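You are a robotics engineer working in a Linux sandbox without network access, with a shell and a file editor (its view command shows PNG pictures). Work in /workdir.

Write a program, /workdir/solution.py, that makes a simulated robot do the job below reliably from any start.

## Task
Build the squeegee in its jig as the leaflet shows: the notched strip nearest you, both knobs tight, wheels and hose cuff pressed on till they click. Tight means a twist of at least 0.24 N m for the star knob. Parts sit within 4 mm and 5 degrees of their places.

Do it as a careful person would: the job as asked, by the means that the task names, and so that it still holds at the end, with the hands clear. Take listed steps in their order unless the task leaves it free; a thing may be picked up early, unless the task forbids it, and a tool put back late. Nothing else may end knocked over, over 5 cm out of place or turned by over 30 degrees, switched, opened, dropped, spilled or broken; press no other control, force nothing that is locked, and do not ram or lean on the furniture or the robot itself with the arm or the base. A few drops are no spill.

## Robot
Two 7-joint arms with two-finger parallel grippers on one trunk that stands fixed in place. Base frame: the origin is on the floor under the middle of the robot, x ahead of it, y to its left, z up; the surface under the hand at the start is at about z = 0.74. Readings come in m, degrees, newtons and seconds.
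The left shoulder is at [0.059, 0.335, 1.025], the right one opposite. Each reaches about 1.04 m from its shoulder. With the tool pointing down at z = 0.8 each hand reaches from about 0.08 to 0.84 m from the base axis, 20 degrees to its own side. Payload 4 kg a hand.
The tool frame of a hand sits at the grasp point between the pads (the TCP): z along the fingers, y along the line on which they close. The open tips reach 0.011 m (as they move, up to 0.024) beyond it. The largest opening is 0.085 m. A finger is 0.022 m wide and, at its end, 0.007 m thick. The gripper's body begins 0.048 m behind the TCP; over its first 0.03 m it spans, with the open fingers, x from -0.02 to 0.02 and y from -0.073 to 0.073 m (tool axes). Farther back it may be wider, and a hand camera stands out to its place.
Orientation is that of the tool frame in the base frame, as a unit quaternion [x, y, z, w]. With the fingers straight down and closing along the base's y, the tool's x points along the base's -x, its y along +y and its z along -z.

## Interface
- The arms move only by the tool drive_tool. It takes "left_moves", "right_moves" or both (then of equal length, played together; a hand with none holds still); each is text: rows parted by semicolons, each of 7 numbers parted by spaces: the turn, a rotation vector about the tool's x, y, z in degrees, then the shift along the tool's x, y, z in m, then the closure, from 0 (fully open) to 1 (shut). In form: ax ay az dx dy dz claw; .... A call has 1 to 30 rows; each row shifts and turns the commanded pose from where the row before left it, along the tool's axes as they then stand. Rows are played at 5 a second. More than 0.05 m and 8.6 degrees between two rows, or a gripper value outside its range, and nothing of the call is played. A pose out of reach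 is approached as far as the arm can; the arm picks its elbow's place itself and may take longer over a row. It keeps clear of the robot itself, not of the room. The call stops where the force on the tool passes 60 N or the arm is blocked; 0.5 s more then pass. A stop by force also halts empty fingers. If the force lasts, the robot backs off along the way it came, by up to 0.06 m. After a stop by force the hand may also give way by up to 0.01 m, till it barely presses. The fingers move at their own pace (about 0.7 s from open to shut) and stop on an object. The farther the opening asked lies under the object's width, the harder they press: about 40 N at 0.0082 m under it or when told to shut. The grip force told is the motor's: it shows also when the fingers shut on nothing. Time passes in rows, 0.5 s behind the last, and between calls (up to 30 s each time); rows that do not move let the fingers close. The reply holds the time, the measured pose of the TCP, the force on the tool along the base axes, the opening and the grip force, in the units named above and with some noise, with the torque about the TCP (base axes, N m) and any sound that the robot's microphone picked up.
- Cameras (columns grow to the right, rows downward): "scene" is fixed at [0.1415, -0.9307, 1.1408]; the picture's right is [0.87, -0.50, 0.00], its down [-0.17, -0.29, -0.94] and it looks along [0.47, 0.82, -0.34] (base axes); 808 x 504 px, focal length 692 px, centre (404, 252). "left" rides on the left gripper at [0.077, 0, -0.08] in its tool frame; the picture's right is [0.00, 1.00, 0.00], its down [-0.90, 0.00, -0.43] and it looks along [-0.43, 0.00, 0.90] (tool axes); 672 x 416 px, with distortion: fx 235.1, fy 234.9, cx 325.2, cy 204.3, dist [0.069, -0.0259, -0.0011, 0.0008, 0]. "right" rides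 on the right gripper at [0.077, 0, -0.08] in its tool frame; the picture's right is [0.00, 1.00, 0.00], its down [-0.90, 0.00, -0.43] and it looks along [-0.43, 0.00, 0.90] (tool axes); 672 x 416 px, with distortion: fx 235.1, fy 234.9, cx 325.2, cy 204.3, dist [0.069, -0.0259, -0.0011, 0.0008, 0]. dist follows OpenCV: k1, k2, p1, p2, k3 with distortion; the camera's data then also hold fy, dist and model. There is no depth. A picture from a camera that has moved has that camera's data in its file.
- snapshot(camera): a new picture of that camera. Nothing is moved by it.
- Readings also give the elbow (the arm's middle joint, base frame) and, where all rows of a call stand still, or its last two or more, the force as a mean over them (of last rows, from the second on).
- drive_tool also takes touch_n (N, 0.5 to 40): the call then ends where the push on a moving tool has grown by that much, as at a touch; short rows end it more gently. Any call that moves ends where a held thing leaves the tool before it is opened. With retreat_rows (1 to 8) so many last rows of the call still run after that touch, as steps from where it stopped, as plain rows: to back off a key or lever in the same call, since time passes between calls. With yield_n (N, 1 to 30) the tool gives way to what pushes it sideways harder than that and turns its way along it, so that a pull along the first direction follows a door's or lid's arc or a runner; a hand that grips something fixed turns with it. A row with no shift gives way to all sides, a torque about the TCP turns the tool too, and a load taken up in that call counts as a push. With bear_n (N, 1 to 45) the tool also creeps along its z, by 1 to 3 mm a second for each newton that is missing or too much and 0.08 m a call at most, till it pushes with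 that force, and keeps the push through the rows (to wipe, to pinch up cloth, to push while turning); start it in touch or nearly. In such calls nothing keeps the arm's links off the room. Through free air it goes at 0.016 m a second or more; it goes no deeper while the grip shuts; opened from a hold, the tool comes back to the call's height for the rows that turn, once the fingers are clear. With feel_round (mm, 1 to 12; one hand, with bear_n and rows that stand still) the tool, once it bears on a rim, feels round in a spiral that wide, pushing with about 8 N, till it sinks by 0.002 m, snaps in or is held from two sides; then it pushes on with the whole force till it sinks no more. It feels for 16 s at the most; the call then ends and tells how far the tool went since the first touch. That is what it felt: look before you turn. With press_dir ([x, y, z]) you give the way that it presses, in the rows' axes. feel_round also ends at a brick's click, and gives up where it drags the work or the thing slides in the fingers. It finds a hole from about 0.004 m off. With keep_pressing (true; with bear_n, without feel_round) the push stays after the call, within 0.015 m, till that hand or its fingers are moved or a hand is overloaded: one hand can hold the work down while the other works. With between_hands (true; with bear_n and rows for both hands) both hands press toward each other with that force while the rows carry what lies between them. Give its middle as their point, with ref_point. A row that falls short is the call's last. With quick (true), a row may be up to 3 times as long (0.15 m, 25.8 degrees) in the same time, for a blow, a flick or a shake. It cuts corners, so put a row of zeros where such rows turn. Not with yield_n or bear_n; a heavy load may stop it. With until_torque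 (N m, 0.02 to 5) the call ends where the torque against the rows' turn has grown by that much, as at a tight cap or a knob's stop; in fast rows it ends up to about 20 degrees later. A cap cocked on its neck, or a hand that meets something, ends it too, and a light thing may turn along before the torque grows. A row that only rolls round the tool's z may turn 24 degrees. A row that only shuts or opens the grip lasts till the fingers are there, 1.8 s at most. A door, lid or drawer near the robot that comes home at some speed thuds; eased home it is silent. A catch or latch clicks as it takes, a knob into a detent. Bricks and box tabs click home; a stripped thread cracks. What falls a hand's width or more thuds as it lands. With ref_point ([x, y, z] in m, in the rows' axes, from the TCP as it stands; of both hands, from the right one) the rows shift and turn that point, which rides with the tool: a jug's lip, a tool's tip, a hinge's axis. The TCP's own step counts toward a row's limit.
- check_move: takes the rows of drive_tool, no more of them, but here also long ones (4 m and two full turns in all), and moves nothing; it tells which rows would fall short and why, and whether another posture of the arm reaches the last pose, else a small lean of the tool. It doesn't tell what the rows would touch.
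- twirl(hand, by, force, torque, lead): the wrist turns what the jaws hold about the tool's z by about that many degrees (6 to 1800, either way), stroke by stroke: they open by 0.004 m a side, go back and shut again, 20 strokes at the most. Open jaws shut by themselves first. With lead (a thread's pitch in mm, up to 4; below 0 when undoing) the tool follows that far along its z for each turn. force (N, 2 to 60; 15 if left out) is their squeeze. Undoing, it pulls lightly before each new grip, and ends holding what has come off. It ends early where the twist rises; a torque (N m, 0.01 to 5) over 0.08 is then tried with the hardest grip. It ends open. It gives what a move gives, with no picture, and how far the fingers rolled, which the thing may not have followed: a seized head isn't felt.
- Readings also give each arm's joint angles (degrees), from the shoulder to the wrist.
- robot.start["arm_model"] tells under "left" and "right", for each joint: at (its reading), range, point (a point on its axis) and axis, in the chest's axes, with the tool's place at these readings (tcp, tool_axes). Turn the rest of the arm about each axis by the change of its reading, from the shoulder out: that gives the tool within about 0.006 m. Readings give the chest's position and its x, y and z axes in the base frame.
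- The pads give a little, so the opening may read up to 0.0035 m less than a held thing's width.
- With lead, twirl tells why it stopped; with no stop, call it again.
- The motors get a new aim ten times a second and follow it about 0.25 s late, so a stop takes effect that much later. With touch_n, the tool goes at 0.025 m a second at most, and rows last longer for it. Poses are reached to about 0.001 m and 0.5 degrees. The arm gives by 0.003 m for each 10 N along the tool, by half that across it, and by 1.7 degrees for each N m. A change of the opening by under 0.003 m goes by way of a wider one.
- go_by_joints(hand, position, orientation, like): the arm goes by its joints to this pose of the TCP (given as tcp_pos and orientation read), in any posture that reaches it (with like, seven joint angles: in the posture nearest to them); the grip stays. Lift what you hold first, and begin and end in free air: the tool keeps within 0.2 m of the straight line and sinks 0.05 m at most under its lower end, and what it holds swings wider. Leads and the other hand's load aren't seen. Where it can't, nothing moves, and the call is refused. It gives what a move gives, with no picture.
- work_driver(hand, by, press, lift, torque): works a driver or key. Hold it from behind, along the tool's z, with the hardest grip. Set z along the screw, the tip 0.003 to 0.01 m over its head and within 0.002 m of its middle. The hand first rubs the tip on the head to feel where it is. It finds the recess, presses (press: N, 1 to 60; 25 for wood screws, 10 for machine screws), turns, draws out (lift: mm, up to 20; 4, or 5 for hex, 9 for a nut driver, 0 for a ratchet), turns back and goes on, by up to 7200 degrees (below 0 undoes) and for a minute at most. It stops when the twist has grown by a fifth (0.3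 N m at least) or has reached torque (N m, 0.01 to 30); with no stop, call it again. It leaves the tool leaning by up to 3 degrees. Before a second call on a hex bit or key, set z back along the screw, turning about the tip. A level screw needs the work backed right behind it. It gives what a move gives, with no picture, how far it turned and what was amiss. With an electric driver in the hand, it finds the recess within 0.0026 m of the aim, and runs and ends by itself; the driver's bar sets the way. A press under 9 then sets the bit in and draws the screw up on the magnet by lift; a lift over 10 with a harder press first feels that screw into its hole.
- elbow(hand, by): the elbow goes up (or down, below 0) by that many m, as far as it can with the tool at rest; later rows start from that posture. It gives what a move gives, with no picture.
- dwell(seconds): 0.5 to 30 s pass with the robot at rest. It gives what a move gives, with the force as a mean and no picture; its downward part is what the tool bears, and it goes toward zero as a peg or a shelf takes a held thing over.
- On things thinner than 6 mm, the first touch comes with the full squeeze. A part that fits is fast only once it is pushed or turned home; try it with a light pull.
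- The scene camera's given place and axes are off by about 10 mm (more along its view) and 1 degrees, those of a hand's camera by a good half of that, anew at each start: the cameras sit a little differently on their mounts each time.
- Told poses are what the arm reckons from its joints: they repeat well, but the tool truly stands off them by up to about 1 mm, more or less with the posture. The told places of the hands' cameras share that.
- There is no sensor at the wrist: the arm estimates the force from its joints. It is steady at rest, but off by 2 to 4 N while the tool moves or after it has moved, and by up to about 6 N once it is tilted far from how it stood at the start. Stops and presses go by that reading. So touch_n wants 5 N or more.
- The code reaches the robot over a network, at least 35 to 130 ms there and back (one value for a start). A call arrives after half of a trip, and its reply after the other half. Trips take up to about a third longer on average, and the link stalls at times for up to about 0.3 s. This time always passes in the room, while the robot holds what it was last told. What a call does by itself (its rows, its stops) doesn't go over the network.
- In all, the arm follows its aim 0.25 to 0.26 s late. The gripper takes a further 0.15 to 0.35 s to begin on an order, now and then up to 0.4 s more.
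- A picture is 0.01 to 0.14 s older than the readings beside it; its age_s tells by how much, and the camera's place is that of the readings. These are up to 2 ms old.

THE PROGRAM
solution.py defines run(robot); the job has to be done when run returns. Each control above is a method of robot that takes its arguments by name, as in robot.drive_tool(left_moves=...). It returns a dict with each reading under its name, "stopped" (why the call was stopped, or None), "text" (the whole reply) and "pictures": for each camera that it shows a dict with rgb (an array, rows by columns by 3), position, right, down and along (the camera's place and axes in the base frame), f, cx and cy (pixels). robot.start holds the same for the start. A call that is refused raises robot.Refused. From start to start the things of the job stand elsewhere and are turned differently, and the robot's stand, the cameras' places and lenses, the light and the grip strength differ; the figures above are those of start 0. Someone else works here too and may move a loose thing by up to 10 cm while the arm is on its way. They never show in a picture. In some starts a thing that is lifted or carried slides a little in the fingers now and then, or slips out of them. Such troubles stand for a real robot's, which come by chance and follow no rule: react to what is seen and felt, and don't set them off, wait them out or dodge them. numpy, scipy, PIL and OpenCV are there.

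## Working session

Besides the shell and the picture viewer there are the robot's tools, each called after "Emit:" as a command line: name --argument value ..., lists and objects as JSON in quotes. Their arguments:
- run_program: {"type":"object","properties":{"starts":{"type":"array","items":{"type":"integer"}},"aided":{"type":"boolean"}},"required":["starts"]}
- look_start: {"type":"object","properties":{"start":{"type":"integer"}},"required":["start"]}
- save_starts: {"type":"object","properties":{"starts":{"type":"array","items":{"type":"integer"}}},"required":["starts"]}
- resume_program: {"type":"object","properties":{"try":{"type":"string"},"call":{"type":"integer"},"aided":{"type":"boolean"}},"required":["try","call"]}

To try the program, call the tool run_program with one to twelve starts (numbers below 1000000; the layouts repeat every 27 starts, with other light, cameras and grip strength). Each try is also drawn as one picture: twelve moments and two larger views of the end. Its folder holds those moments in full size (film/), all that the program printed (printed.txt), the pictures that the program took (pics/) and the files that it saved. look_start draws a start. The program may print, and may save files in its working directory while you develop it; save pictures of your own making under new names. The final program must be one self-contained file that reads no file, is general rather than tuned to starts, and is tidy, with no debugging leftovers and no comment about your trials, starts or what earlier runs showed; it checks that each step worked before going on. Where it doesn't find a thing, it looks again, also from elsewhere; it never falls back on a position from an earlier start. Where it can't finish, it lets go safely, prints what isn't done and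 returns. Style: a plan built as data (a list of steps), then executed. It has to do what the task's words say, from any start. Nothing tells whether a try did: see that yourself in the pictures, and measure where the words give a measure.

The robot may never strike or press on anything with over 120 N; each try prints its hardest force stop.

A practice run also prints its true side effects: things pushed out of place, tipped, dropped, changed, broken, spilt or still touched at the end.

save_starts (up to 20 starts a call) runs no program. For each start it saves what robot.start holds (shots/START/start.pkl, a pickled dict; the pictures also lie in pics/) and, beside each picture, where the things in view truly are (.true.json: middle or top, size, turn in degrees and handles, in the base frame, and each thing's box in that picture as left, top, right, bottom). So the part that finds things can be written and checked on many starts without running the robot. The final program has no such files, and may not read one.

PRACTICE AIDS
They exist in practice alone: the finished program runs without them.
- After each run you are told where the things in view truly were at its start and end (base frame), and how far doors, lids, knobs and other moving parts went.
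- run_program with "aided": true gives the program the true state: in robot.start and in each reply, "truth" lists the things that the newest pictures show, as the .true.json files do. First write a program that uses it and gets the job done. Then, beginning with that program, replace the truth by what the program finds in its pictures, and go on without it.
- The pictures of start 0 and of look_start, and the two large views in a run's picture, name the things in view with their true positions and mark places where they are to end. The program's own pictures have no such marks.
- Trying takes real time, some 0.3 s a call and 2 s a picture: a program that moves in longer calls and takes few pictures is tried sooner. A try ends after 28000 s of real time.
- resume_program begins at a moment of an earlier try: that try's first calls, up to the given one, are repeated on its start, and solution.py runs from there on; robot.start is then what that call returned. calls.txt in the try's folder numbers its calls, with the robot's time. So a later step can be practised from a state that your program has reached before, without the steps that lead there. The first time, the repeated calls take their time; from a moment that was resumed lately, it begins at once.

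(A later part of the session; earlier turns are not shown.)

```bash
cd /workdir; cat src/30_vision.py; cat src/35_search.py
```

```text
# ---------------------------------------------------------------- cameras

TABLE_COLOUR = np.array([115.0, 150.0, 120.0])


def told_pose(picture):
    pose = shift(*picture["position"])
    pose[:3, :3] = Rotation.from_matrix(np.c_[picture["right"], picture["down"], picture["along"]]).as_matrix()
    return pose


class Camera:
    """A hand camera: where it is said to sit in the tool frame, where it truly sits, and its colour balance."""

    def __init__(self, tool, picture):
        self.told = inv(tool) @ told_pose(picture)
        self.lens, self.size = picture, picture["rgb"].shape[:2]
        self.gain = np.ones(3, np.float32)
        self.remount(self.told)

    def remount(self, mount):
        self.mount, self.masks = mount, {}

    def project(self, points):
        """The pixels of points given in the camera's frame."""
        x, y, z = np.moveaxis(points, -1, 0)
        x, y = x / np.maximum(z, 1e-3), y / np.maximum(z, 1e-3)
        square = np.minimum(x * x + y * y, 3)
        k1, k2, p1, p2 = self.lens["dist"][:4]
        swell = 1 + square * (k1 + k2 * square)
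        bent_x = x * (swell + 2 * p1 * np.clip(y, -2, 2)) + p2 * (square + 2 * np.minimum(x * x, 3))
        bent_y = y * (swell + 2 * p2 * np.clip(x, -2, 2)) + p1 * (square + 2 * np.minimum(y * y, 3))
        pixels = np.stack([bent_x * self.lens["f"] + self.lens["cx"], bent_y * self.lens["fy"] + self.lens["cy"]], -1)
        return np.clip(pixels, -3000, 3000)

    def mask(self, opening):
        """The pixels that the camera's own hand leaves free."""
        if opening not in self.masks:
            free = np.zeros(self.size, np.uint8)
            free[1:-1, 1:-1] = 1
            for solid in gripper(opening).solids[:-2]:
                pixels = self.project(carry(inv(self.mount), solid.skin(0.02)))
                cv2.fillConvexPoly(free, cv2.convexHull(pixels.round().astype(np.int32)), 0)
            self.masks[opening] = cv2.erode(free, np.ones((7, 7), np.uint8))
        return self.masks[opening]


class View:
    """A picture with the place that it was taken from, and the other hand if that may be in it."""

    def __init__(self, picture, camera, opening, hands=()):
        self.smooth = cv2.GaussianBlur(picture["rgb"].astype(np.float32), (0, 0), 0.6)
        self.camera, self.opening, self.hands = camera, round(opening, 3), hands
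        self.tool = told_pose(picture) @ inv(camera.told)
        self.error = np.zeros(6)

    @property
    def pose(self):
        return nudged(self.tool @ self.camera.mount, self.error)

    def project(self, points):
        return self.camera.project(carry(inv(self.pose), points))

    def shows(self, pixels):
        return sample(self.camera.mask(self.opening), pixels, cv2.INTER_NEAREST) > 0

    def colours(self, pixels):
        return sample(self.smooth, pixels) * self.camera.gain


def sample(image, pixels, how=cv2.INTER_LINEAR):
    """The image's values at a list or a table of pixels."""
    table = pixels.astype(np.float32)
    return cv2.remap(image, table[None], None, how)[0] if table.ndim == 2 else cv2.remap(image, table, None, how)


# ---------------------------------------------------------------- measuring by edges

RAY = np.r_[2:20:2, 20:50:3, 50:125:6, 130:330:20] * MM


def slack(shifts, turns):
    """How far a pose may be off along its own axes (mm) and about them (degrees); a number counts for all three."""
    return np.maximum(np.r_[np.ones(3) * shifts * MM, np.ones(3) * turns], [1e-6] * 3 + [1e-4] * 3)


ARM_ERROR, FIXED, MOUNT_ERROR = slack(0.5, 0.1), slack(0, 0), slack(5, 0.5)


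def sight_lines(points, eye):
    """For each point, samples of the straight line from it to the eye."""
    lengths = np.minimum(RAY, norm(eye - points, axis=1, keepdims=True))
    return points[:, None] + unit(eye - points)[:, None] * lengths[..., None]


def visible_edges(view, thing, scene):
    """The edge points of a thing that should show: their indices, their way in the picture and their tones."""
    points, first, second, tones, holes = thing.shape.edges
    points, first, second = carry(thing.pose, points), first @ thing.pose[:3, :3].T, second @ thing.pose[:3, :3].T
    sight = view.pose[:3, 3] - points
    faces = [(normal * sight).sum(1) > 0 for normal in (first, second)]
    crease = faces[0] & faces[1]
    first_inside = np.where(crease, first[:, 2] > second[:, 2], faces[0])
    sharp = holes | (abs(first[:, 2] - second[:, 2]) > 0.5) & (not thing.shape.soft)
    shown = np.where(crease, sharp, faces[0] | faces[1] & ~holes)
    index = np.flatnonzero(shown & view.shows(view.project(points)))
    starts = (points + 0.4 * MM * (first + second * ~holes[:, None]))[index]
    rays = sight_lines(starts, view.pose[:3, 3])
    if thing.shape.soft:
        outer = holes[index] | (thing.distance(2 * starts[:, None] - rays, MM) > 0.2 * MM).all(1)
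        index, rays = index[outer], rays[outer]
    for other in [thing, *view.hands, *(other for other in scene if other is not thing)]:
        margin = 0 if other is thing else np.minimum(RAY / 10, 1.5 * MM)
        clear = (other.distance(rays, 2 * MM) > margin).all(1)
        index, rays = index[clear], rays[clear]
    way = np.cross(first, second) * np.where(first_inside, 1, -1)[:, None]
    return index, way[index], np.where((crease & ~holes)[:, None], 1 / 3, tones)[index]


def find_edges(view, points, way, tones, reach):
    """Looks across each edge for the steepest fall of its tone. Gives pixels, normals and which were found."""
    pixels = view.project(points)
    along = unit(view.project(points + 0.1 * MM * way) - pixels)
    normals = along[:, ::-1] * [-1, 1]
    reach = np.clip(reach * view.camera.lens["f"] / norm(points - view.pose[:3, 3], axis=1), 2, 30)
    steps = np.arange(-np.ceil(reach.max()) - 1, np.ceil(reach.max()) + 1.1, 0.5)
    lines = pixels[:, None] + normals[:, None] * steps[:, None]
    profile = sum(view.colours(lines + along[:, None] * side) for side in (-1, 0, 1)) / 3
    tone = np.einsum("nsc,nc->ns", profile, tones)
    fall, steps = tone[:, :-2] - tone[:, 2:], steps[2:-2]
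    before, here, after = fall[:, :-2], fall[:, 1:-1], fall[:, 2:]
    peaks = (here > 3) & (here >= before) & (here > after) & (abs(steps) <= reach[:, None])
    peaks &= view.shows(lines[:, 2:-2])
    best = np.arange(len(points)), np.argmax(peaks * here * (1 - 0.6 * (steps / reach[:, None]) ** 2), 1)
    fine = 0.25 * (before - after)[best] / np.minimum((before - 2 * here + after)[best], -1e-6)
    return pixels + normals * (steps[best[1]] + fine)[:, None], normals, peaks[best], reach


def fit(views, slacks, scene=(), reaches=(6, 3, 1.5, 1), cameras=(), exact=None):
    """Moves the things (the keys of slacks) till their edges lie on those in the views.

    Each view may be off by the arm's error, except the exact one; the mounts of the given cameras
    are fitted too. Gives for each thing the share of its edges that agree with the pictures, or
    less if few of the edges that run across it do.
    """
    things, start = list(slacks), {thing: thing.pose for thing in slacks}
    column = {key: np.arange(6) + 6 * i for i, key in enumerate([*things, *views, *cameras])}
    spread = np.concatenate([*(slacks[thing] * np.r_[np.ones(5), 1e-3 if thing.shape.lathed else 1] for thing in things),
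                             *(FIXED if view is exact else ARM_ERROR for view in views),
                             *(MOUNT_ERROR for _ in cameras)])
    for reach in reaches:
        matches, tally = [], {thing: np.array([[0.0, 5.0], [10.0, 10.0]]) for thing in things}
        for view in views:
            for thing in things:
                index, way, tones = visible_edges(view, thing, scene)
                if len(index):
                    local = thing.shape.edges[0][index]
                    *found, hit, pixel_reach = find_edges(view, carry(thing.pose, local), way, tones, reach * MM)
                    kinds = np.c_[np.ones(len(way)), abs(way @ thing.pose[:3, 0]) < 0.7]
                    matches.append((view, thing, *(array[hit] for array in (local, *found, pixel_reach, kinds))))
                    tally[thing][1] += kinds.sum(0)
        for last in (False, False, True):
            strayed = np.concatenate([*(offset(np.eye(4), inv(start[thing]) @ thing.pose) for thing in things),
                                      *(view.error for view in views),
                                      *(offset(camera.told, camera.mount) for camera in cameras)])
            normal, right = np.diag(spread ** -2), -strayed / spread ** 2
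            for view, thing, local, targets, normals, pixel_reach, kinds in matches:
                points = carry(thing.pose, local)
                pixels = view.project(points[:, None] + np.eye(4, 3, -1) * 1e-5)
                miss = ((pixels[:, 0] - targets) * normals).sum(1)
                slope = np.einsum("nkc,nc->nk", pixels[:, 1:] - pixels[:, :1], normals) / 1e-5

                def lever(pivot):
                    return np.c_[slope, np.radians(np.cross(points - pivot, slope))]

                blocks = [lever(thing.pose[:3, 3]) @ np.kron(np.eye(2), thing.pose[:3, :3]), -lever(view.pose[:3, 3])]
                keys = [thing, view]
                if view.camera in cameras:
                    blocks.append(blocks[1] @ np.kron(np.eye(2), view.tool[:3, :3]))
                    keys.append(view.camera)
                rows, at = np.hstack(blocks), np.concatenate([column[key] for key in keys])
                weight = 1 / (1 + (miss / (pixel_reach / 4)) ** 2)
                normal[np.ix_(at, at)] += rows.T @ (rows * weight[:, None])
                right[at] -= rows.T @ (miss * weight)
                tally[thing][0] += last * kinds[abs(miss) < 1].sum(0)
            step = np.linalg.solve(normal * np.outer(spread, spread), right * spread) * spread
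            for thing in things:
                thing.pose = thing.pose @ nudged(np.eye(4), step[column[thing]])
            for view in views:
                view.error = view.error + step[column[view]]
            for camera in cameras:
                camera.remount(nudged(camera.mount, step[column[camera]]))
    return {thing: min(agree / expected * [1, 1.5]) for thing, (agree, expected) in tally.items()}


# ---------------------------------------------------------------- finding things by colour

CELL = 2.5 * MM
BENCH = (0.2, 1.05), (-0.8, 0.8)


def balance_colours(camera, views):
    """Sets the camera's gains so that the table has its known colour."""
    points = grid(spaced(0.45, 0.8, 0.01), spaced(-0.55, 0.55, 0.01), [TABLE])
    colours = []
    for view in views:
        pixels = view.project(points)
        colours.append(sample(view.smooth, pixels)[view.shows(pixels)] + 1)
    colours = np.vstack(colours)
    greenness = 2 * colours[:, 1] / (colours[:, 0] + colours[:, 2])
    table = colours[abs(greenness - np.percentile(greenness, 70)) < 0.06]
    camera.gain = (TABLE_COLOUR / np.median(table, 0)).astype(np.float32)


def ramp(value, none, full):
    return np.clip((value - none) / (full - none), 0, 1)


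def colour_classes(colours):
    """How much each colour belongs to each class, from 0 to 1."""
    red, green, blue = np.moveaxis(colours, -1, 0)
    level = (red + green + blue) / 3
    warm, lush = (red - green) / (level + 10), (green - blue) / (level + 10)
    grey = ramp(abs(warm), 0.2, 0.11) * ramp(abs(lush - 0.03), 0.26, 0.16)
    tan = ramp(warm, 0.15, 0.25) * ramp(warm, 0.8, 0.65)
    return {"table": ramp(warm, -0.08, -0.16) * ramp(lush, 0.02, 0.1),
            "light": grey * ramp(level, 105, 135),
            "dark": grey * ramp(level, 140, 110),
            "yellow": ramp(lush - 0.6 * abs(warm), 0.2, 0.35) * ramp(warm, -0.15, -0.05),
            "red": ramp(warm, 0.7, 1.0) * ramp(lush, 0.45, 0.3),
            "brown": tan * ramp(lush - 0.6 * warm, 0.4, 0.3) * ramp(lush, 0.1, 0.2),
            "blue": ramp(lush, -0.2, -0.4)}


class Chart:
    """What several views show of the table, as level maps of the colour classes."""

    def __init__(self, views):
        self.views, self.layers = views, {}
        self.xs, self.ys = (np.arange(*span, CELL) for span in BENCH)

    def classes(self, points):
        """The classes at the points: their mean over the views, and the most table that any view shows."""
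        sums, total, bare = {}, 1e-6, 0
        for view in self.views:
            pixels = view.project(points)
            weight = view.shows(pixels) / norm(points - view.pose[:3, 3], axis=-1) ** 4
            classes = colour_classes(view.colours(pixels))
            sums = {name: sums.get(name, 0) + share * weight for name, share in classes.items()}
            total, bare = total + weight, np.maximum(bare, classes["table"] * (weight > 0))
        return {"bare": bare, **{name: share / total for name, share in sums.items()}}

    def layer(self, height):
        """Maps of the classes, this many mm over the table."""
        if height not in self.layers:
            points = grid(self.xs, self.ys, [TABLE + height * MM])
            self.layers[height] = self.classes(points.reshape(len(self.xs), len(self.ys), 3))
        return self.layers[height]

    def at(self, height, name, points):
        cells = np.round((points[..., :2] - [self.xs[0], self.ys[0]]) / CELL).astype(int)
        cells = cells.clip(0, [len(self.xs) - 1, len(self.ys) - 1])
        return self.layer(height)[name][cells[..., 0], cells[..., 1]]

    def vacate(self, parts):
        """Counts the ground under these parts as bare table."""
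        cells = grid(self.xs, self.ys, [TABLE + 0.012]).reshape(len(self.xs), len(self.ys), 3)
        for part in parts:
            self.layer(0)["bare"][part.distance(cells) < 0.02] = 1

    @cached_property
    def table_spots(self):
        """Points all over the table's top."""
        bare = cv2.morphologyEx((self.layer(12)["table"] > 0.6).astype(np.uint8), cv2.MORPH_OPEN, np.ones((9, 9)))
        top = np.zeros_like(bare)
        if bare.any():
            cv2.fillConvexPoly(top, cv2.convexHull(cv2.findNonZero(bare)), 1)
        rows, columns = np.nonzero(cv2.dilate(top, np.ones((9, 9)))[::2, ::2])
        return np.c_[self.xs[2 * rows], self.ys[2 * columns], np.full(len(rows), TABLE)]

    def best_of(self, pattern, origins, twist, count):
        """The origins at which the pattern, twisted so, matches best, as (score, pose)."""
        score = np.ones(len(origins))
        for height, name, wanted, points in pattern:
            share = self.at(height, name, origins[:, None, :2] + carry(turn(z=twist), points)[:, :2]).mean(1)
            score = score * (share if wanted else 1 - share)
            origins, score = origins[score > 0.12], score[score > 0.12]
        return [(score[i], shift(*origins[i]) @ turn(z=twist)) for i in np.argsort(-score)[:count]]

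    def search(self, pattern, count):
        """The best places for a pattern on the table, as (score, pose), the best first."""
        height, name, _, points = pattern[0]
        spots = self.table_spots[self.at(height, name, self.table_spots[:, None] + ring(14)).max(1) > 0.5]
        twists = range(0, 360, 4) if np.ptp(points[:, 0]) > 0.1 else [0]
        rough = [match for twist in twists for match in self.best_of(pattern, spots, twist, 400 // len(twists))]
        nearby = grid(*[np.arange(-2, 3) * CELL] * 2, [0])
        fine = [match for _, pose in distinct(rough, count + 3) for twist in (-3, -2, -1, 0, 1, 2, 3)
                for match in self.best_of(pattern, pose[:3, 3] + nearby, bearing(pose[:3, 0]) + twist, 1)]
        return distinct(fine, count)

    def score(self, pattern, poses):
        """How well a pattern of (class, whether it should show, points in space) matches at each of the poses."""
        shares = ((self.classes(carry(poses, points))[name].mean(1), wanted) for name, wanted, points in pattern)
        return np.prod([share if wanted else 1 - share for share, wanted in shares], 0)

    def blobs(self, name, places, scene):
        """Clouds of points over the places that show this class and belong to none of the known things."""
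        spots = places[:, None] + np.outer(np.arange(6, 95, 7) * MM, UP)
        spots = spots[self.classes(spots)[name] > 0.6]
        for thing in scene:
            spots = spots[thing.distance(spots) > 4 * MM]
        tree = KDTree(spots)
        count, labels = connected_components(tree.sparse_distance_matrix(tree, 0.017))
        return [spots[labels == label] for label in range(count) if (labels == label).sum() > 3]

    def explain(self, blob, pattern, steepest):
        """The poses in which a pattern in space fits a blob best: random ones, improved step by step."""
        rng, points, centre = np.random.default_rng(len(blob)), pattern[0][2], blob.mean(0)
        middle, long = points.mean(0), np.ptp(points[:, 0]) > 0.1
        turns = Rotation.random(300000, random_state=rng).as_matrix()
        lengthwise = abs(turns[:, :, 0] @ np.linalg.svd(blob - centre, full_matrices=False)[2][0]) > 0.99
        turns = turns[(turns[:, 2, 2] >= np.cos(np.radians(steepest))) & (lengthwise | ~long)][:3000]
        poses = np.tile(np.eye(4), (3000, 1, 1))
        poses[:, :3, :3] = rng.choice(turns, len(poses))
        poses[:, :3, 3] = (0.7 * centre + 0.3 * rng.choice(blob, len(poses)) + rng.normal(0, 4 * MM, (len(poses), 3))
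                           - poses[:, :3, :3] @ middle)
        matches = distinct(zip(self.score(pattern, poses), poses), 30, long)
        reach = np.array([norm(np.cross(axis, points - middle), axis=1).mean() for axis in np.eye(3)])
        for step in np.geomspace(8 * MM, MM, 24):
            sizes = step * rng.normal(size=(12, 6)) * (rng.random((12, 6)) < 0.4) * (np.arange(12) > 0)[:, None]
            moves = [shift(*middle) @ nudged(np.eye(4), [*size[:3], *np.degrees(size[3:] / reach)]) @ shift(*-middle)
                     for size in sizes]
            trials = np.array([pose for _, pose in matches])[:, None] @ np.array(moves)
            scores = self.score(pattern, trials.reshape(-1, 4, 4)).reshape(len(trials), -1)
            matches = [(row.max(), poses[row.argmax()]) for row, poses in zip(scores, trials)]
        return [pose for _, pose in distinct(matches, 8, long)]


def distinct(matches, count, long=True):
    """The best of the (score, pose) pairs that differ in place or tilt, or in heading if the thing is long."""
    best = []
    for score, pose in sorted(matches, key=lambda match: -match[0]):
        if len(best) < count and all(norm(pose[:3, 3] - other[:3, 3]) > 0.03 or pose[:3, 2] @ other[:3, 2] < 0.9
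                                     or long and pose[:3, 0] @ other[:3, 0] < 0.9 for _, other in best):
            best.append((score, pose))
    return best


def band(length, *ys, start=0, bent=True):
    """Points in mm along a part, at these distances from its centre line."""
    points = grid(spaced(start or -length, length, 25), ys, [0]) * MM
    return points + np.outer(sag(points[:, 0]) * bent, [0, 1, 0])


def ends(x, *ys, bent=True):
    return np.vstack([band(x * e, *ys, start=x * e, bent=bent) for e in ENDS])


flat_band, flat_ends = partial(band, bent=False), partial(ends, bent=False)


def ring(*radii):
    return np.vstack([Post(radius, (0, 0)).rim(0.008)[0] for radius in radii])


ON_TABLE, ANYHOW = slack((8, 8, 0), (0, 0, 10)), slack(8, (8, 4, 4))
UPRIGHT = [np.eye(4)]
LYING = [shift(0, 0.0215, 0.022) @ turn(x=90), shift(0, -0.0215, 0.005) @ turn(x=-90)]


def strip_looks(colour):
    standing = [(40, colour, True, band(140, 0)), (12, colour, True, band(140, 0)),
                (40, colour, False, band(140, -15, 15)), (40, colour, False, ends(160, 0))]
    lying = [(12, colour, True, flat_band(140, -15, 0, 15)), (12, colour, False, flat_band(140, -30, 30)),
             (12, colour, False, flat_ends(160, -12, 0, 12))]
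    return [(standing, [shift(z=0.003)], ANYHOW), (lying, LYING, ANYHOW)]


# How each shape may look from above: a pattern of (height in mm, colour class, whether it should show, points),
# the poses that the shape may have in that pattern, and how far it may be off them.
LOOKS = {
    JIG: [([(12, "dark", True, band(140, -24, 0, 24)), (32, "light", True, band(197, -22, 0, 22, start=172)),
            (32, "light", True, band(-172, -22, 0, 22, start=-197)), (12, "dark", False, band(140, -46, 46)),
            (32, "light", False, ends(220, -20, 0, 20))], UPRIGHT, ON_TABLE)],
    FRAME: [([(12, "light", True, band(190, -21, 0, 21)), (12, "light", False, band(190, -34, 34)),
              (12, "light", False, ends(210, -18, 0, 18))], UPRIGHT, ON_TABLE)],
    COVER: [([(12, "dark", True, band(145, -19, 0, 19)), (12, "dark", False, band(145, -35, 35)),
              (12, "dark", False, ends(166, -18, 0, 18))], UPRIGHT, ON_TABLE)],
    NOTCHED: strip_looks("yellow"),
    PLAIN: strip_looks("red"),
    KNOB: [([(22, "yellow", True, ring(6, 10)), (22, "yellow", False, ring(25))], UPRIGHT, ON_TABLE)],
    WHEEL: [([(12, "light", True, ring(8, 12)), (12, "light", False, ring(28)), (12, "bare", True, ring(28)),
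              (12, "table", False, ring(18))], UPRIGHT, ON_TABLE)],
    CUFF: [([(22, "blue", True, ring(15)), (40, "blue", False, ring(30))], UPRIGHT, ON_TABLE)],
}


def in_space(pattern):
    return [(name, wanted, points + height * MM * UP) for height, name, wanted, points in pattern]


def all_over(shape, colour):
    return [(colour, True, np.random.default_rng(0).permutation(shape.skin)[:70])]


# How each part may look after a fall: a pattern in space, and how far it may be tilted.
FALLEN = {FRAME: (in_space(LOOKS[FRAME][0][0]), 50), COVER: (in_space(LOOKS[COVER][0][0]), 50),
          WHEEL: (in_space([(13, "light", True, ring(8, 12)), (12, "dark", True, ring(18.5))]), 90),
          NOTCHED: (all_over(NOTCHED, "yellow"), 180), PLAIN: (all_over(PLAIN, "red"), 180),
          KNOB: (all_over(KNOB, "yellow"), 180), CUFF: (all_over(CUFF, "blue"), 180)}

# Poses in which a shape looks much the same at first sight.
OVER = turn(y=180)
LOOKALIKES = {KNOB: [flip @ turn(z=twist) for flip in (np.eye(4), shift(z=30 * MM) @ OVER) for twist in (0, 24, 48)],
              CUFF: [np.eye(4), shift(z=44 * MM) @ OVER], **dict.fromkeys(STRIPS, [np.eye(4), shift(z=43 * MM) @ OVER])}

# Things that only have to be kept clear of: a pattern, and the shape's pose in it.
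FURNISHINGS = {
    LEAFLET: ([(0, "light", True, flat_band(195, 12, 40)), (0, "bare", False, flat_band(195, 12, 50, 90)),
               (0, "bare", True, flat_band(195, -10, -25)), (0, "bare", True, flat_ends(225, 10, 40))], turn(x=-35)),
    RACK: ([(0, "brown", True, flat_band(96, -43, -15, 0, 15, 43)), (0, "bare", False, flat_band(99, -47, 47)),
            (0, "brown", False, flat_band(96, -62, 62)), (0, "brown", False, flat_ends(115, -40, 0, 40))], np.eye(4)),
}
AGREED, CERTAIN = 0.55, 0.88


def vacant(shape, pose, scene):
    """Tells whether there is room for the shape at this pose. The long parts reach into each other."""
    if shape in ROUND:
        body = carry(pose, 0.85 * shape.skin + 0.15 * np.mean(shape.bounds, 0))
        return all((other.distance(body) < 0).mean() < 0.25 for other in scene)
    return all(other.distance(carry(pose, [0.012 * UP]))[0] > 0.008 for other in scene if other.shape is LEAFLET)


def best_fit(views, thing, guesses, scene, least=AGREED, others=()):
    """Fits the thing from each guess (pose, slack) and its lookalikes, along with the other things, which stay put.

    The thing takes the best pose if that agrees well enough with the views. Gives that agreement, or else 0.
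    """
    best = least, thing.pose
    for (pose, freedom), alike in product(guesses, LOOKALIKES.get(thing.shape, UPRIGHT)):
        thing.pose = pose @ alike
        if thing.pose[2, 2] > 0.8 or pose[2, 2] < 0.8:
            nearest = sorted(views, key=lambda view: norm(view.pose[:3, 3] - pose[:3, 3]))[:8]
            agreement = fit(nearest, {thing: freedom, **dict.fromkeys(others, FIXED)}, scene, (6, 4, 2, 1.5))[thing]
            if agreement > best[0] and vacant(thing.shape, thing.pose, set(scene) - {thing}):
                best = agreement, thing.pose
            for view in nearest:
                view.error = np.zeros(6)
    agreement, thing.pose = best
    return agreement * (agreement > least)


def hunt(thing, chart, places, scene, near, agreement):
    """Looks for the thing in any pose over the places, first near this point, till it is found for certain.

    It takes such a pose only if that beats the given agreement. Gives the agreement that it ends with.
    """
    pattern, steepest = FALLEN[thing.shape]
    blobs = chart.blobs(pattern[0][0], places, set(scene) - {thing}) if agreement < CERTAIN else []
    for blob in sorted(blobs, key=lambda blob: norm(blob.mean(0) - near))[:3]:
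        if agreement < CERTAIN:
            guesses = [(pose, slack(5, 8)) for pose in chart.explain(blob, pattern, steepest)]
            agreement = best_fit(chart.views, thing, guesses, scene, max(agreement, AGREED) + 0.05) or agreement
    return agreement


def find(thing, chart, scene, last_seen, handled):
    """Looks for the thing all over the table and where it was last seen; one that has been handled may have fallen."""
    matches = [(score, pose, poses, freedom) for pattern, poses, freedom in LOOKS[thing.shape]
               for score, pose in chart.search(pattern, 6) if vacant(thing.shape, pose, scene)]
    guesses = [(pose @ within, freedom) for score, pose, poses, freedom in matches for within in poses
               if score > 0.75 * max(score for score, *_ in matches)]
    last_seen = [pose for pose in last_seen if vacant(thing.shape, pose, scene)]
    agreement = best_fit(chart.views, thing, guesses, scene)
    if handled or not agreement:
        guesses = [(pose, ANYHOW) for pose in last_seen]
        agreement = best_fit(chart.views, thing, guesses, scene, max(agreement + 0.05, AGREED)) or agreement
        near = last_seen[0][:3, 3] if last_seen else [0.5, 0, TABLE]
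        hunt(thing, chart, chart.table_spots[::3], scene, near, agreement)
```

```bash
cd /workdir; cat dev/w1.py; cat dev/fake.py; cat dev/fake2.py; cat dev/show.py; cat dev/lg.sh; cat dev/sub.py; ls runs | tail -30
```

```text
import sys; sys.path.insert(0,'/workdir/dev')
from show import *
run='020_start7'; N=len(glob.glob(rundir(run)+'/snap_*.pkl')); room=room_at(run,N); E=pickle.load(open(rundir(run)+'/end.pkl','rb'))
room.chart=Chart([]); room.chart.layers[0]={'bare':E['bare']}; arm=room.arms[1]; part=room.things['second knob']
part.pose=E['poses']['second knob']; print(part.pose)
g=min(GRIPS[KNOB],key=lambda g:norm(offset(part.pose@g.pose,tool_pose((.7539,-.23118,.76767),-113.47,(0,35.55)))*[1e3,1e3,1e3,1,1,1]))
arm.aim=arm.pose=part.pose@g.pose; print(tool_coordinates(arm.aim)*K,g.cost,rest_with(KNOB,g),arm.posture(arm.aim),[arm.posture(raised(arm.aim,h))[2] for h in (.03,.06,.09)])
arm.held,arm.grip,arm.in_hand=part,g,inv(g.pose); arm.width=g.width; arm.opening=0
sp=list(islice(free_spots(room,arm,None),12)); print(len(sp))
for s in sp[:6]: print(tool_coordinates(s)*K,arm.posture(s))
arm.held=None
for g in GRIPS[KNOB]:
    T=part.pose@g.pose
    if T[2,2]<-.45 and rest_with(KNOB,g)[1]<2:
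        low=carry(T,np.vstack([gripper(g.width).skin,gripper(g.width+.012).skin]))[:,2].min()-TABLE
        print(tool_coordinates(T)*K,rest_with(KNOB,g)[1],'strain',arm.strain(T,T@shift(z=-APPROACH),raised(T,.06)),'low %.1f'%(low*1e3),[b.name for b in clashes(carry(T,gripper(g.width+.012).skin),set(room.scene)-{part},.003)])
exec(open('/workdir/dev/fakelib.py').read())
for k in [int(x) for x in sys.argv[1:]] or sorted(L):
    rb=Robot(k); LOG.clear(); t=time.time()
    def Room(robot): rb.room=_R(robot); rb.room.k=k; return rb.room
    _print=print; print=lambda *a: LOG.append('!! '+a[0][:90]) if 'built' not in a[0] else 0
    try: run(rb)
    except Exception: LOG.append(traceback.format_exc()[-600:])
    print=_print; print(k,'t=%d cpu=%d'%(rb.t,time.time()-t),' '.join(LOG),flush=True)
# odd poses of parts in the kinematic stand-in: fake2.py "name" "poses expr" count
exec(open('/workdir/dev/fakelib.py').read())
name=sys.argv[1]; rng=np.random.default_rng(int(sys.argv[4]) if len(sys.argv)>4 else 0); step=[s for s in PLAN if len(s)>2 and s[2].part==name][0]
def survey2(room):
    survey(room)
    for s in PLAN[1:PLAN.index(step)]:
        j=s[2]; t=room.things[j.part]; t.pose=room.things[j.base].pose@j.seat; room.built.append(t)
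    t=room.things[name]
    while True:
        t.pose=shift(rng.uniform(.32,.76),rng.uniform(-.45,.45),TABLE)@turn(z=rng.uniform(0,360))@eval(sys.argv[2])
        t.pose=raised(t.pose,TABLE-carry(t.pose,t.shape.skin)[:,2].min())
        if not clashes(carry(t.pose,t.shape.skin),[o for o in room.scene if o is not t],.002) and room.berth(t.middle[None])>.05: break
    LOG.append('at %s %d'%(t.middle[:2]*1e3,bearing(t.pose[:3,2])))
for i in range(int(sys.argv[3])):
    k=int(rng.choice(sorted(L))); rb=Robot(k); LOG.clear(); t=time.time(); room=rb.room=_R(rb); room.k=k; survey2(room)
    try: step[1](room,step[2]); LOG.append('OK')
    except Trouble as e:
        LOG.append('!! %s'%e)
        for a in room.arms:
            if a.held:
                LOG.append('\n   aim %s post %s rest %s'%(tool_coordinates(a.aim)*K,np.array(a.posture(a.aim)),rest_with(a.held.shape,a.grip)[1]))
                sp=list(islice(free_spots(room,a,[a.held.pose] if rest_with(a.held.shape,a.grip)[1] else None),12)); LOG.append('spots %d'%len(sp))
                for g in sp[:12:5]:
                    g=raised(g,.05); lv=max(g[2,3],a.aim[2,3])+.05; P=sum(a.path([a.lifted(a.aim,lv-a.aim[2,3]),a.lifted(g,lv-g[2,3]),g],.015),[])
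                    LOG.append('\n   goal %s %s'%(tool_coordinates(g)*K,''.join('.' if np.isfinite(x) else 'X' for x in a.strain(P))))
    except Exception: LOG.append(traceback.format_exc()[-600:])
    print(k,'cpu=%d'%(time.time()-t),' '.join(LOG),flush=True)
# usage: show.py run 'snap numbers' things [scale] ; draws model edges (poses as of the NEXT snapshot or given one) over the pictures
import sys,pickle,glob
sys.path.insert(0,'/workdir/dev')
exec(''.join(open(f).read() for f in sorted(glob.glob('/workdir/src/*.py'))))
from mont import mont
np.set_printoptions(precision=2,suppress=True,linewidth=170)
K=np.array([1e3]*3+[1]*3)
def rundir(run): return '/workdir/runs/'+run.rstrip('/') if glob.glob('/workdir/runs/'+run.rstrip('/')) else sorted(glob.glob('/workdir/runs/'+run+'*'))[0]
def rpose(r,h):
    T=shift(*r[h+'_tcp_pos']); T[:3,:3]=Rotation.from_quat(r[h+'_orientation']).as_matrix(); return T
def snap(run,n):
    run=rundir(run)
    st=pickle.load(open(run+'/start.pkl','rb')); r=pickle.load(open(run+'/snap_%03d.pkl'%n,'rb')); h=list(r['pictures'])[0]; o='left' if h=='right' else 'right'
    c=Camera(rpose(st,h),st['pictures'][h]); c.remount(r['cams'][h][0]); c.gain=r['cams'][h][1]
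    v=View(r['pictures'][h],c,r['last'][h+'_gripper_width'],[Thing('hand',gripper(r['last'][o+'_gripper_width']),rpose(r['last'],o))]); v.rgb=r['pictures'][h]['rgb']; v.r=r; v.h=h
    SH=dict(THINGS,leaflet=LEAFLET,rack=RACK); v.things={k:Thing(k,SH[k],p) for k,p in r['poses'].items() if p is not None}
    return v
def draw(v,things,scene=(),scale=2,crop=False,found=None):
    im=cv2.resize(v.rgb[:,:,::-1],None,fx=scale,fy=scale,interpolation=cv2.INTER_CUBIC); allp=[]
    for t in things:
        try: i,w,tones=visible_edges(v,t,scene); P=t.shape.edges[0][i]
        except ValueError: P=t.shape.skin; i=[]
        if not len(P): continue
        px=v.project(carry(t.pose,P)); uv=(px+.5)*scale-.5; allp.append(uv)
        if found and len(i):
            q,nn,hit,_=find_edges(v,carry(t.pose,P),w,tones,found*MM)
            for p,a,hh in zip(uv,(q+.5)*scale-.5,hit):
                if hh: cv2.line(im,tuple((p*16).astype(int)),tuple((a*16).astype(int)),(0,255,0),1,cv2.LINE_AA,4)
        for p in uv: cv2.circle(im,(int(p[0]*16),int(p[1]*16)),14,(255,0,255),-1,cv2.LINE_AA,4)
    if crop and allp:
        uv=np.vstack(allp); a=np.maximum(uv.min(0)-25,0).astype(int); b=(uv.max(0)+25).astype(int); im=im[a[1]:b[1],a[0]:b[0]]
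    return im
if __name__=='__main__':
    ns=[int(x) for x in sys.argv[2].split(',')]; names=[x for x in sys.argv[3].split(',') if x]; sc=float(sys.argv[4]) if len(sys.argv)>4 else 1.4
    ims=[]
    for n in ns:
        v=snap(sys.argv[1],n); T=v.things if len(sys.argv)<7 else snap(sys.argv[1],int(sys.argv[6])).things
        ims.append(draw(v,[t for k,t in T.items() if any(x in k for x in names)],list(T.values()),sc,crop=sc>2,found=3))
    mont(ims,int(sys.argv[5]) if len(sys.argv)>5 else 2,'/workdir/dev/m.png',1,ns)
class Fake:
    Refused=RuntimeError
def room_at(run,n):
    v=snap(run,n); rb=Fake(); st=pickle.load(open(rundir(run)+'/start.pkl','rb')); rb.start=st
    room=Room(rb)
    for a in room.arms:
        a.read(v.r['last']); a.aim=a.pose; a.opening=a.width; a.camera.remount(v.r['cams'][a.name][0]); a.camera.gain=v.r['cams'][a.name][1]
    for k,t in v.things.items():
        if k in room.things: room.things[k].pose=t.pose
        else: room.things[k]=t
    return room
#!/bin/bash
# compact log: lg.sh run [from-pattern] [max lines]
f=$(ls -d /workdir/runs/$1*|head -1)/log.txt
sed -n "/${2:-survey}/,\$p" $f | grep -v -E "^ *(snap|fit jig|pick_up|locate|lower|choose_grip|scan|search)" | sed -E "s/stopped in row ([0-9]+) \((left|right) hand\): the force on the tool changed[^']*/touch row \1/; s/ +/ /g; s/drive_tool //; s/ cpu=[0-9]+//" | cut -c1-150 | head -${3:-80}
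def sub(f,a,b,c=1):
    f='/workdir/src/'+f if '/' not in f else f
    s=open(f).read(); assert s.count(a)>=1,(f,a); open(f,'w').write(s.replace(a,b,c))
def between(f,a,z,b):
    f='/workdir/src/'+f if '/' not in f else f
    s=open(f).read(); i=s.index(a); j=s.index(z,i) if z else len(s); open(f,'w').write(s[:i]+b+s[j:])
017_start23
017_start24
017_start26
017_start3
017_start7
018_start25
019_start0
019_start1
019_start11
019_start13
019_start14
019_start23
019_start25
019_start4
019_start5
019_start6
019_start8
019_start9
020_start15
020_start17
020_start18
020_start21
020_start3
020_start7
021_start15
021_start17
021_start18
021_start21
021_start3
021_start7
```

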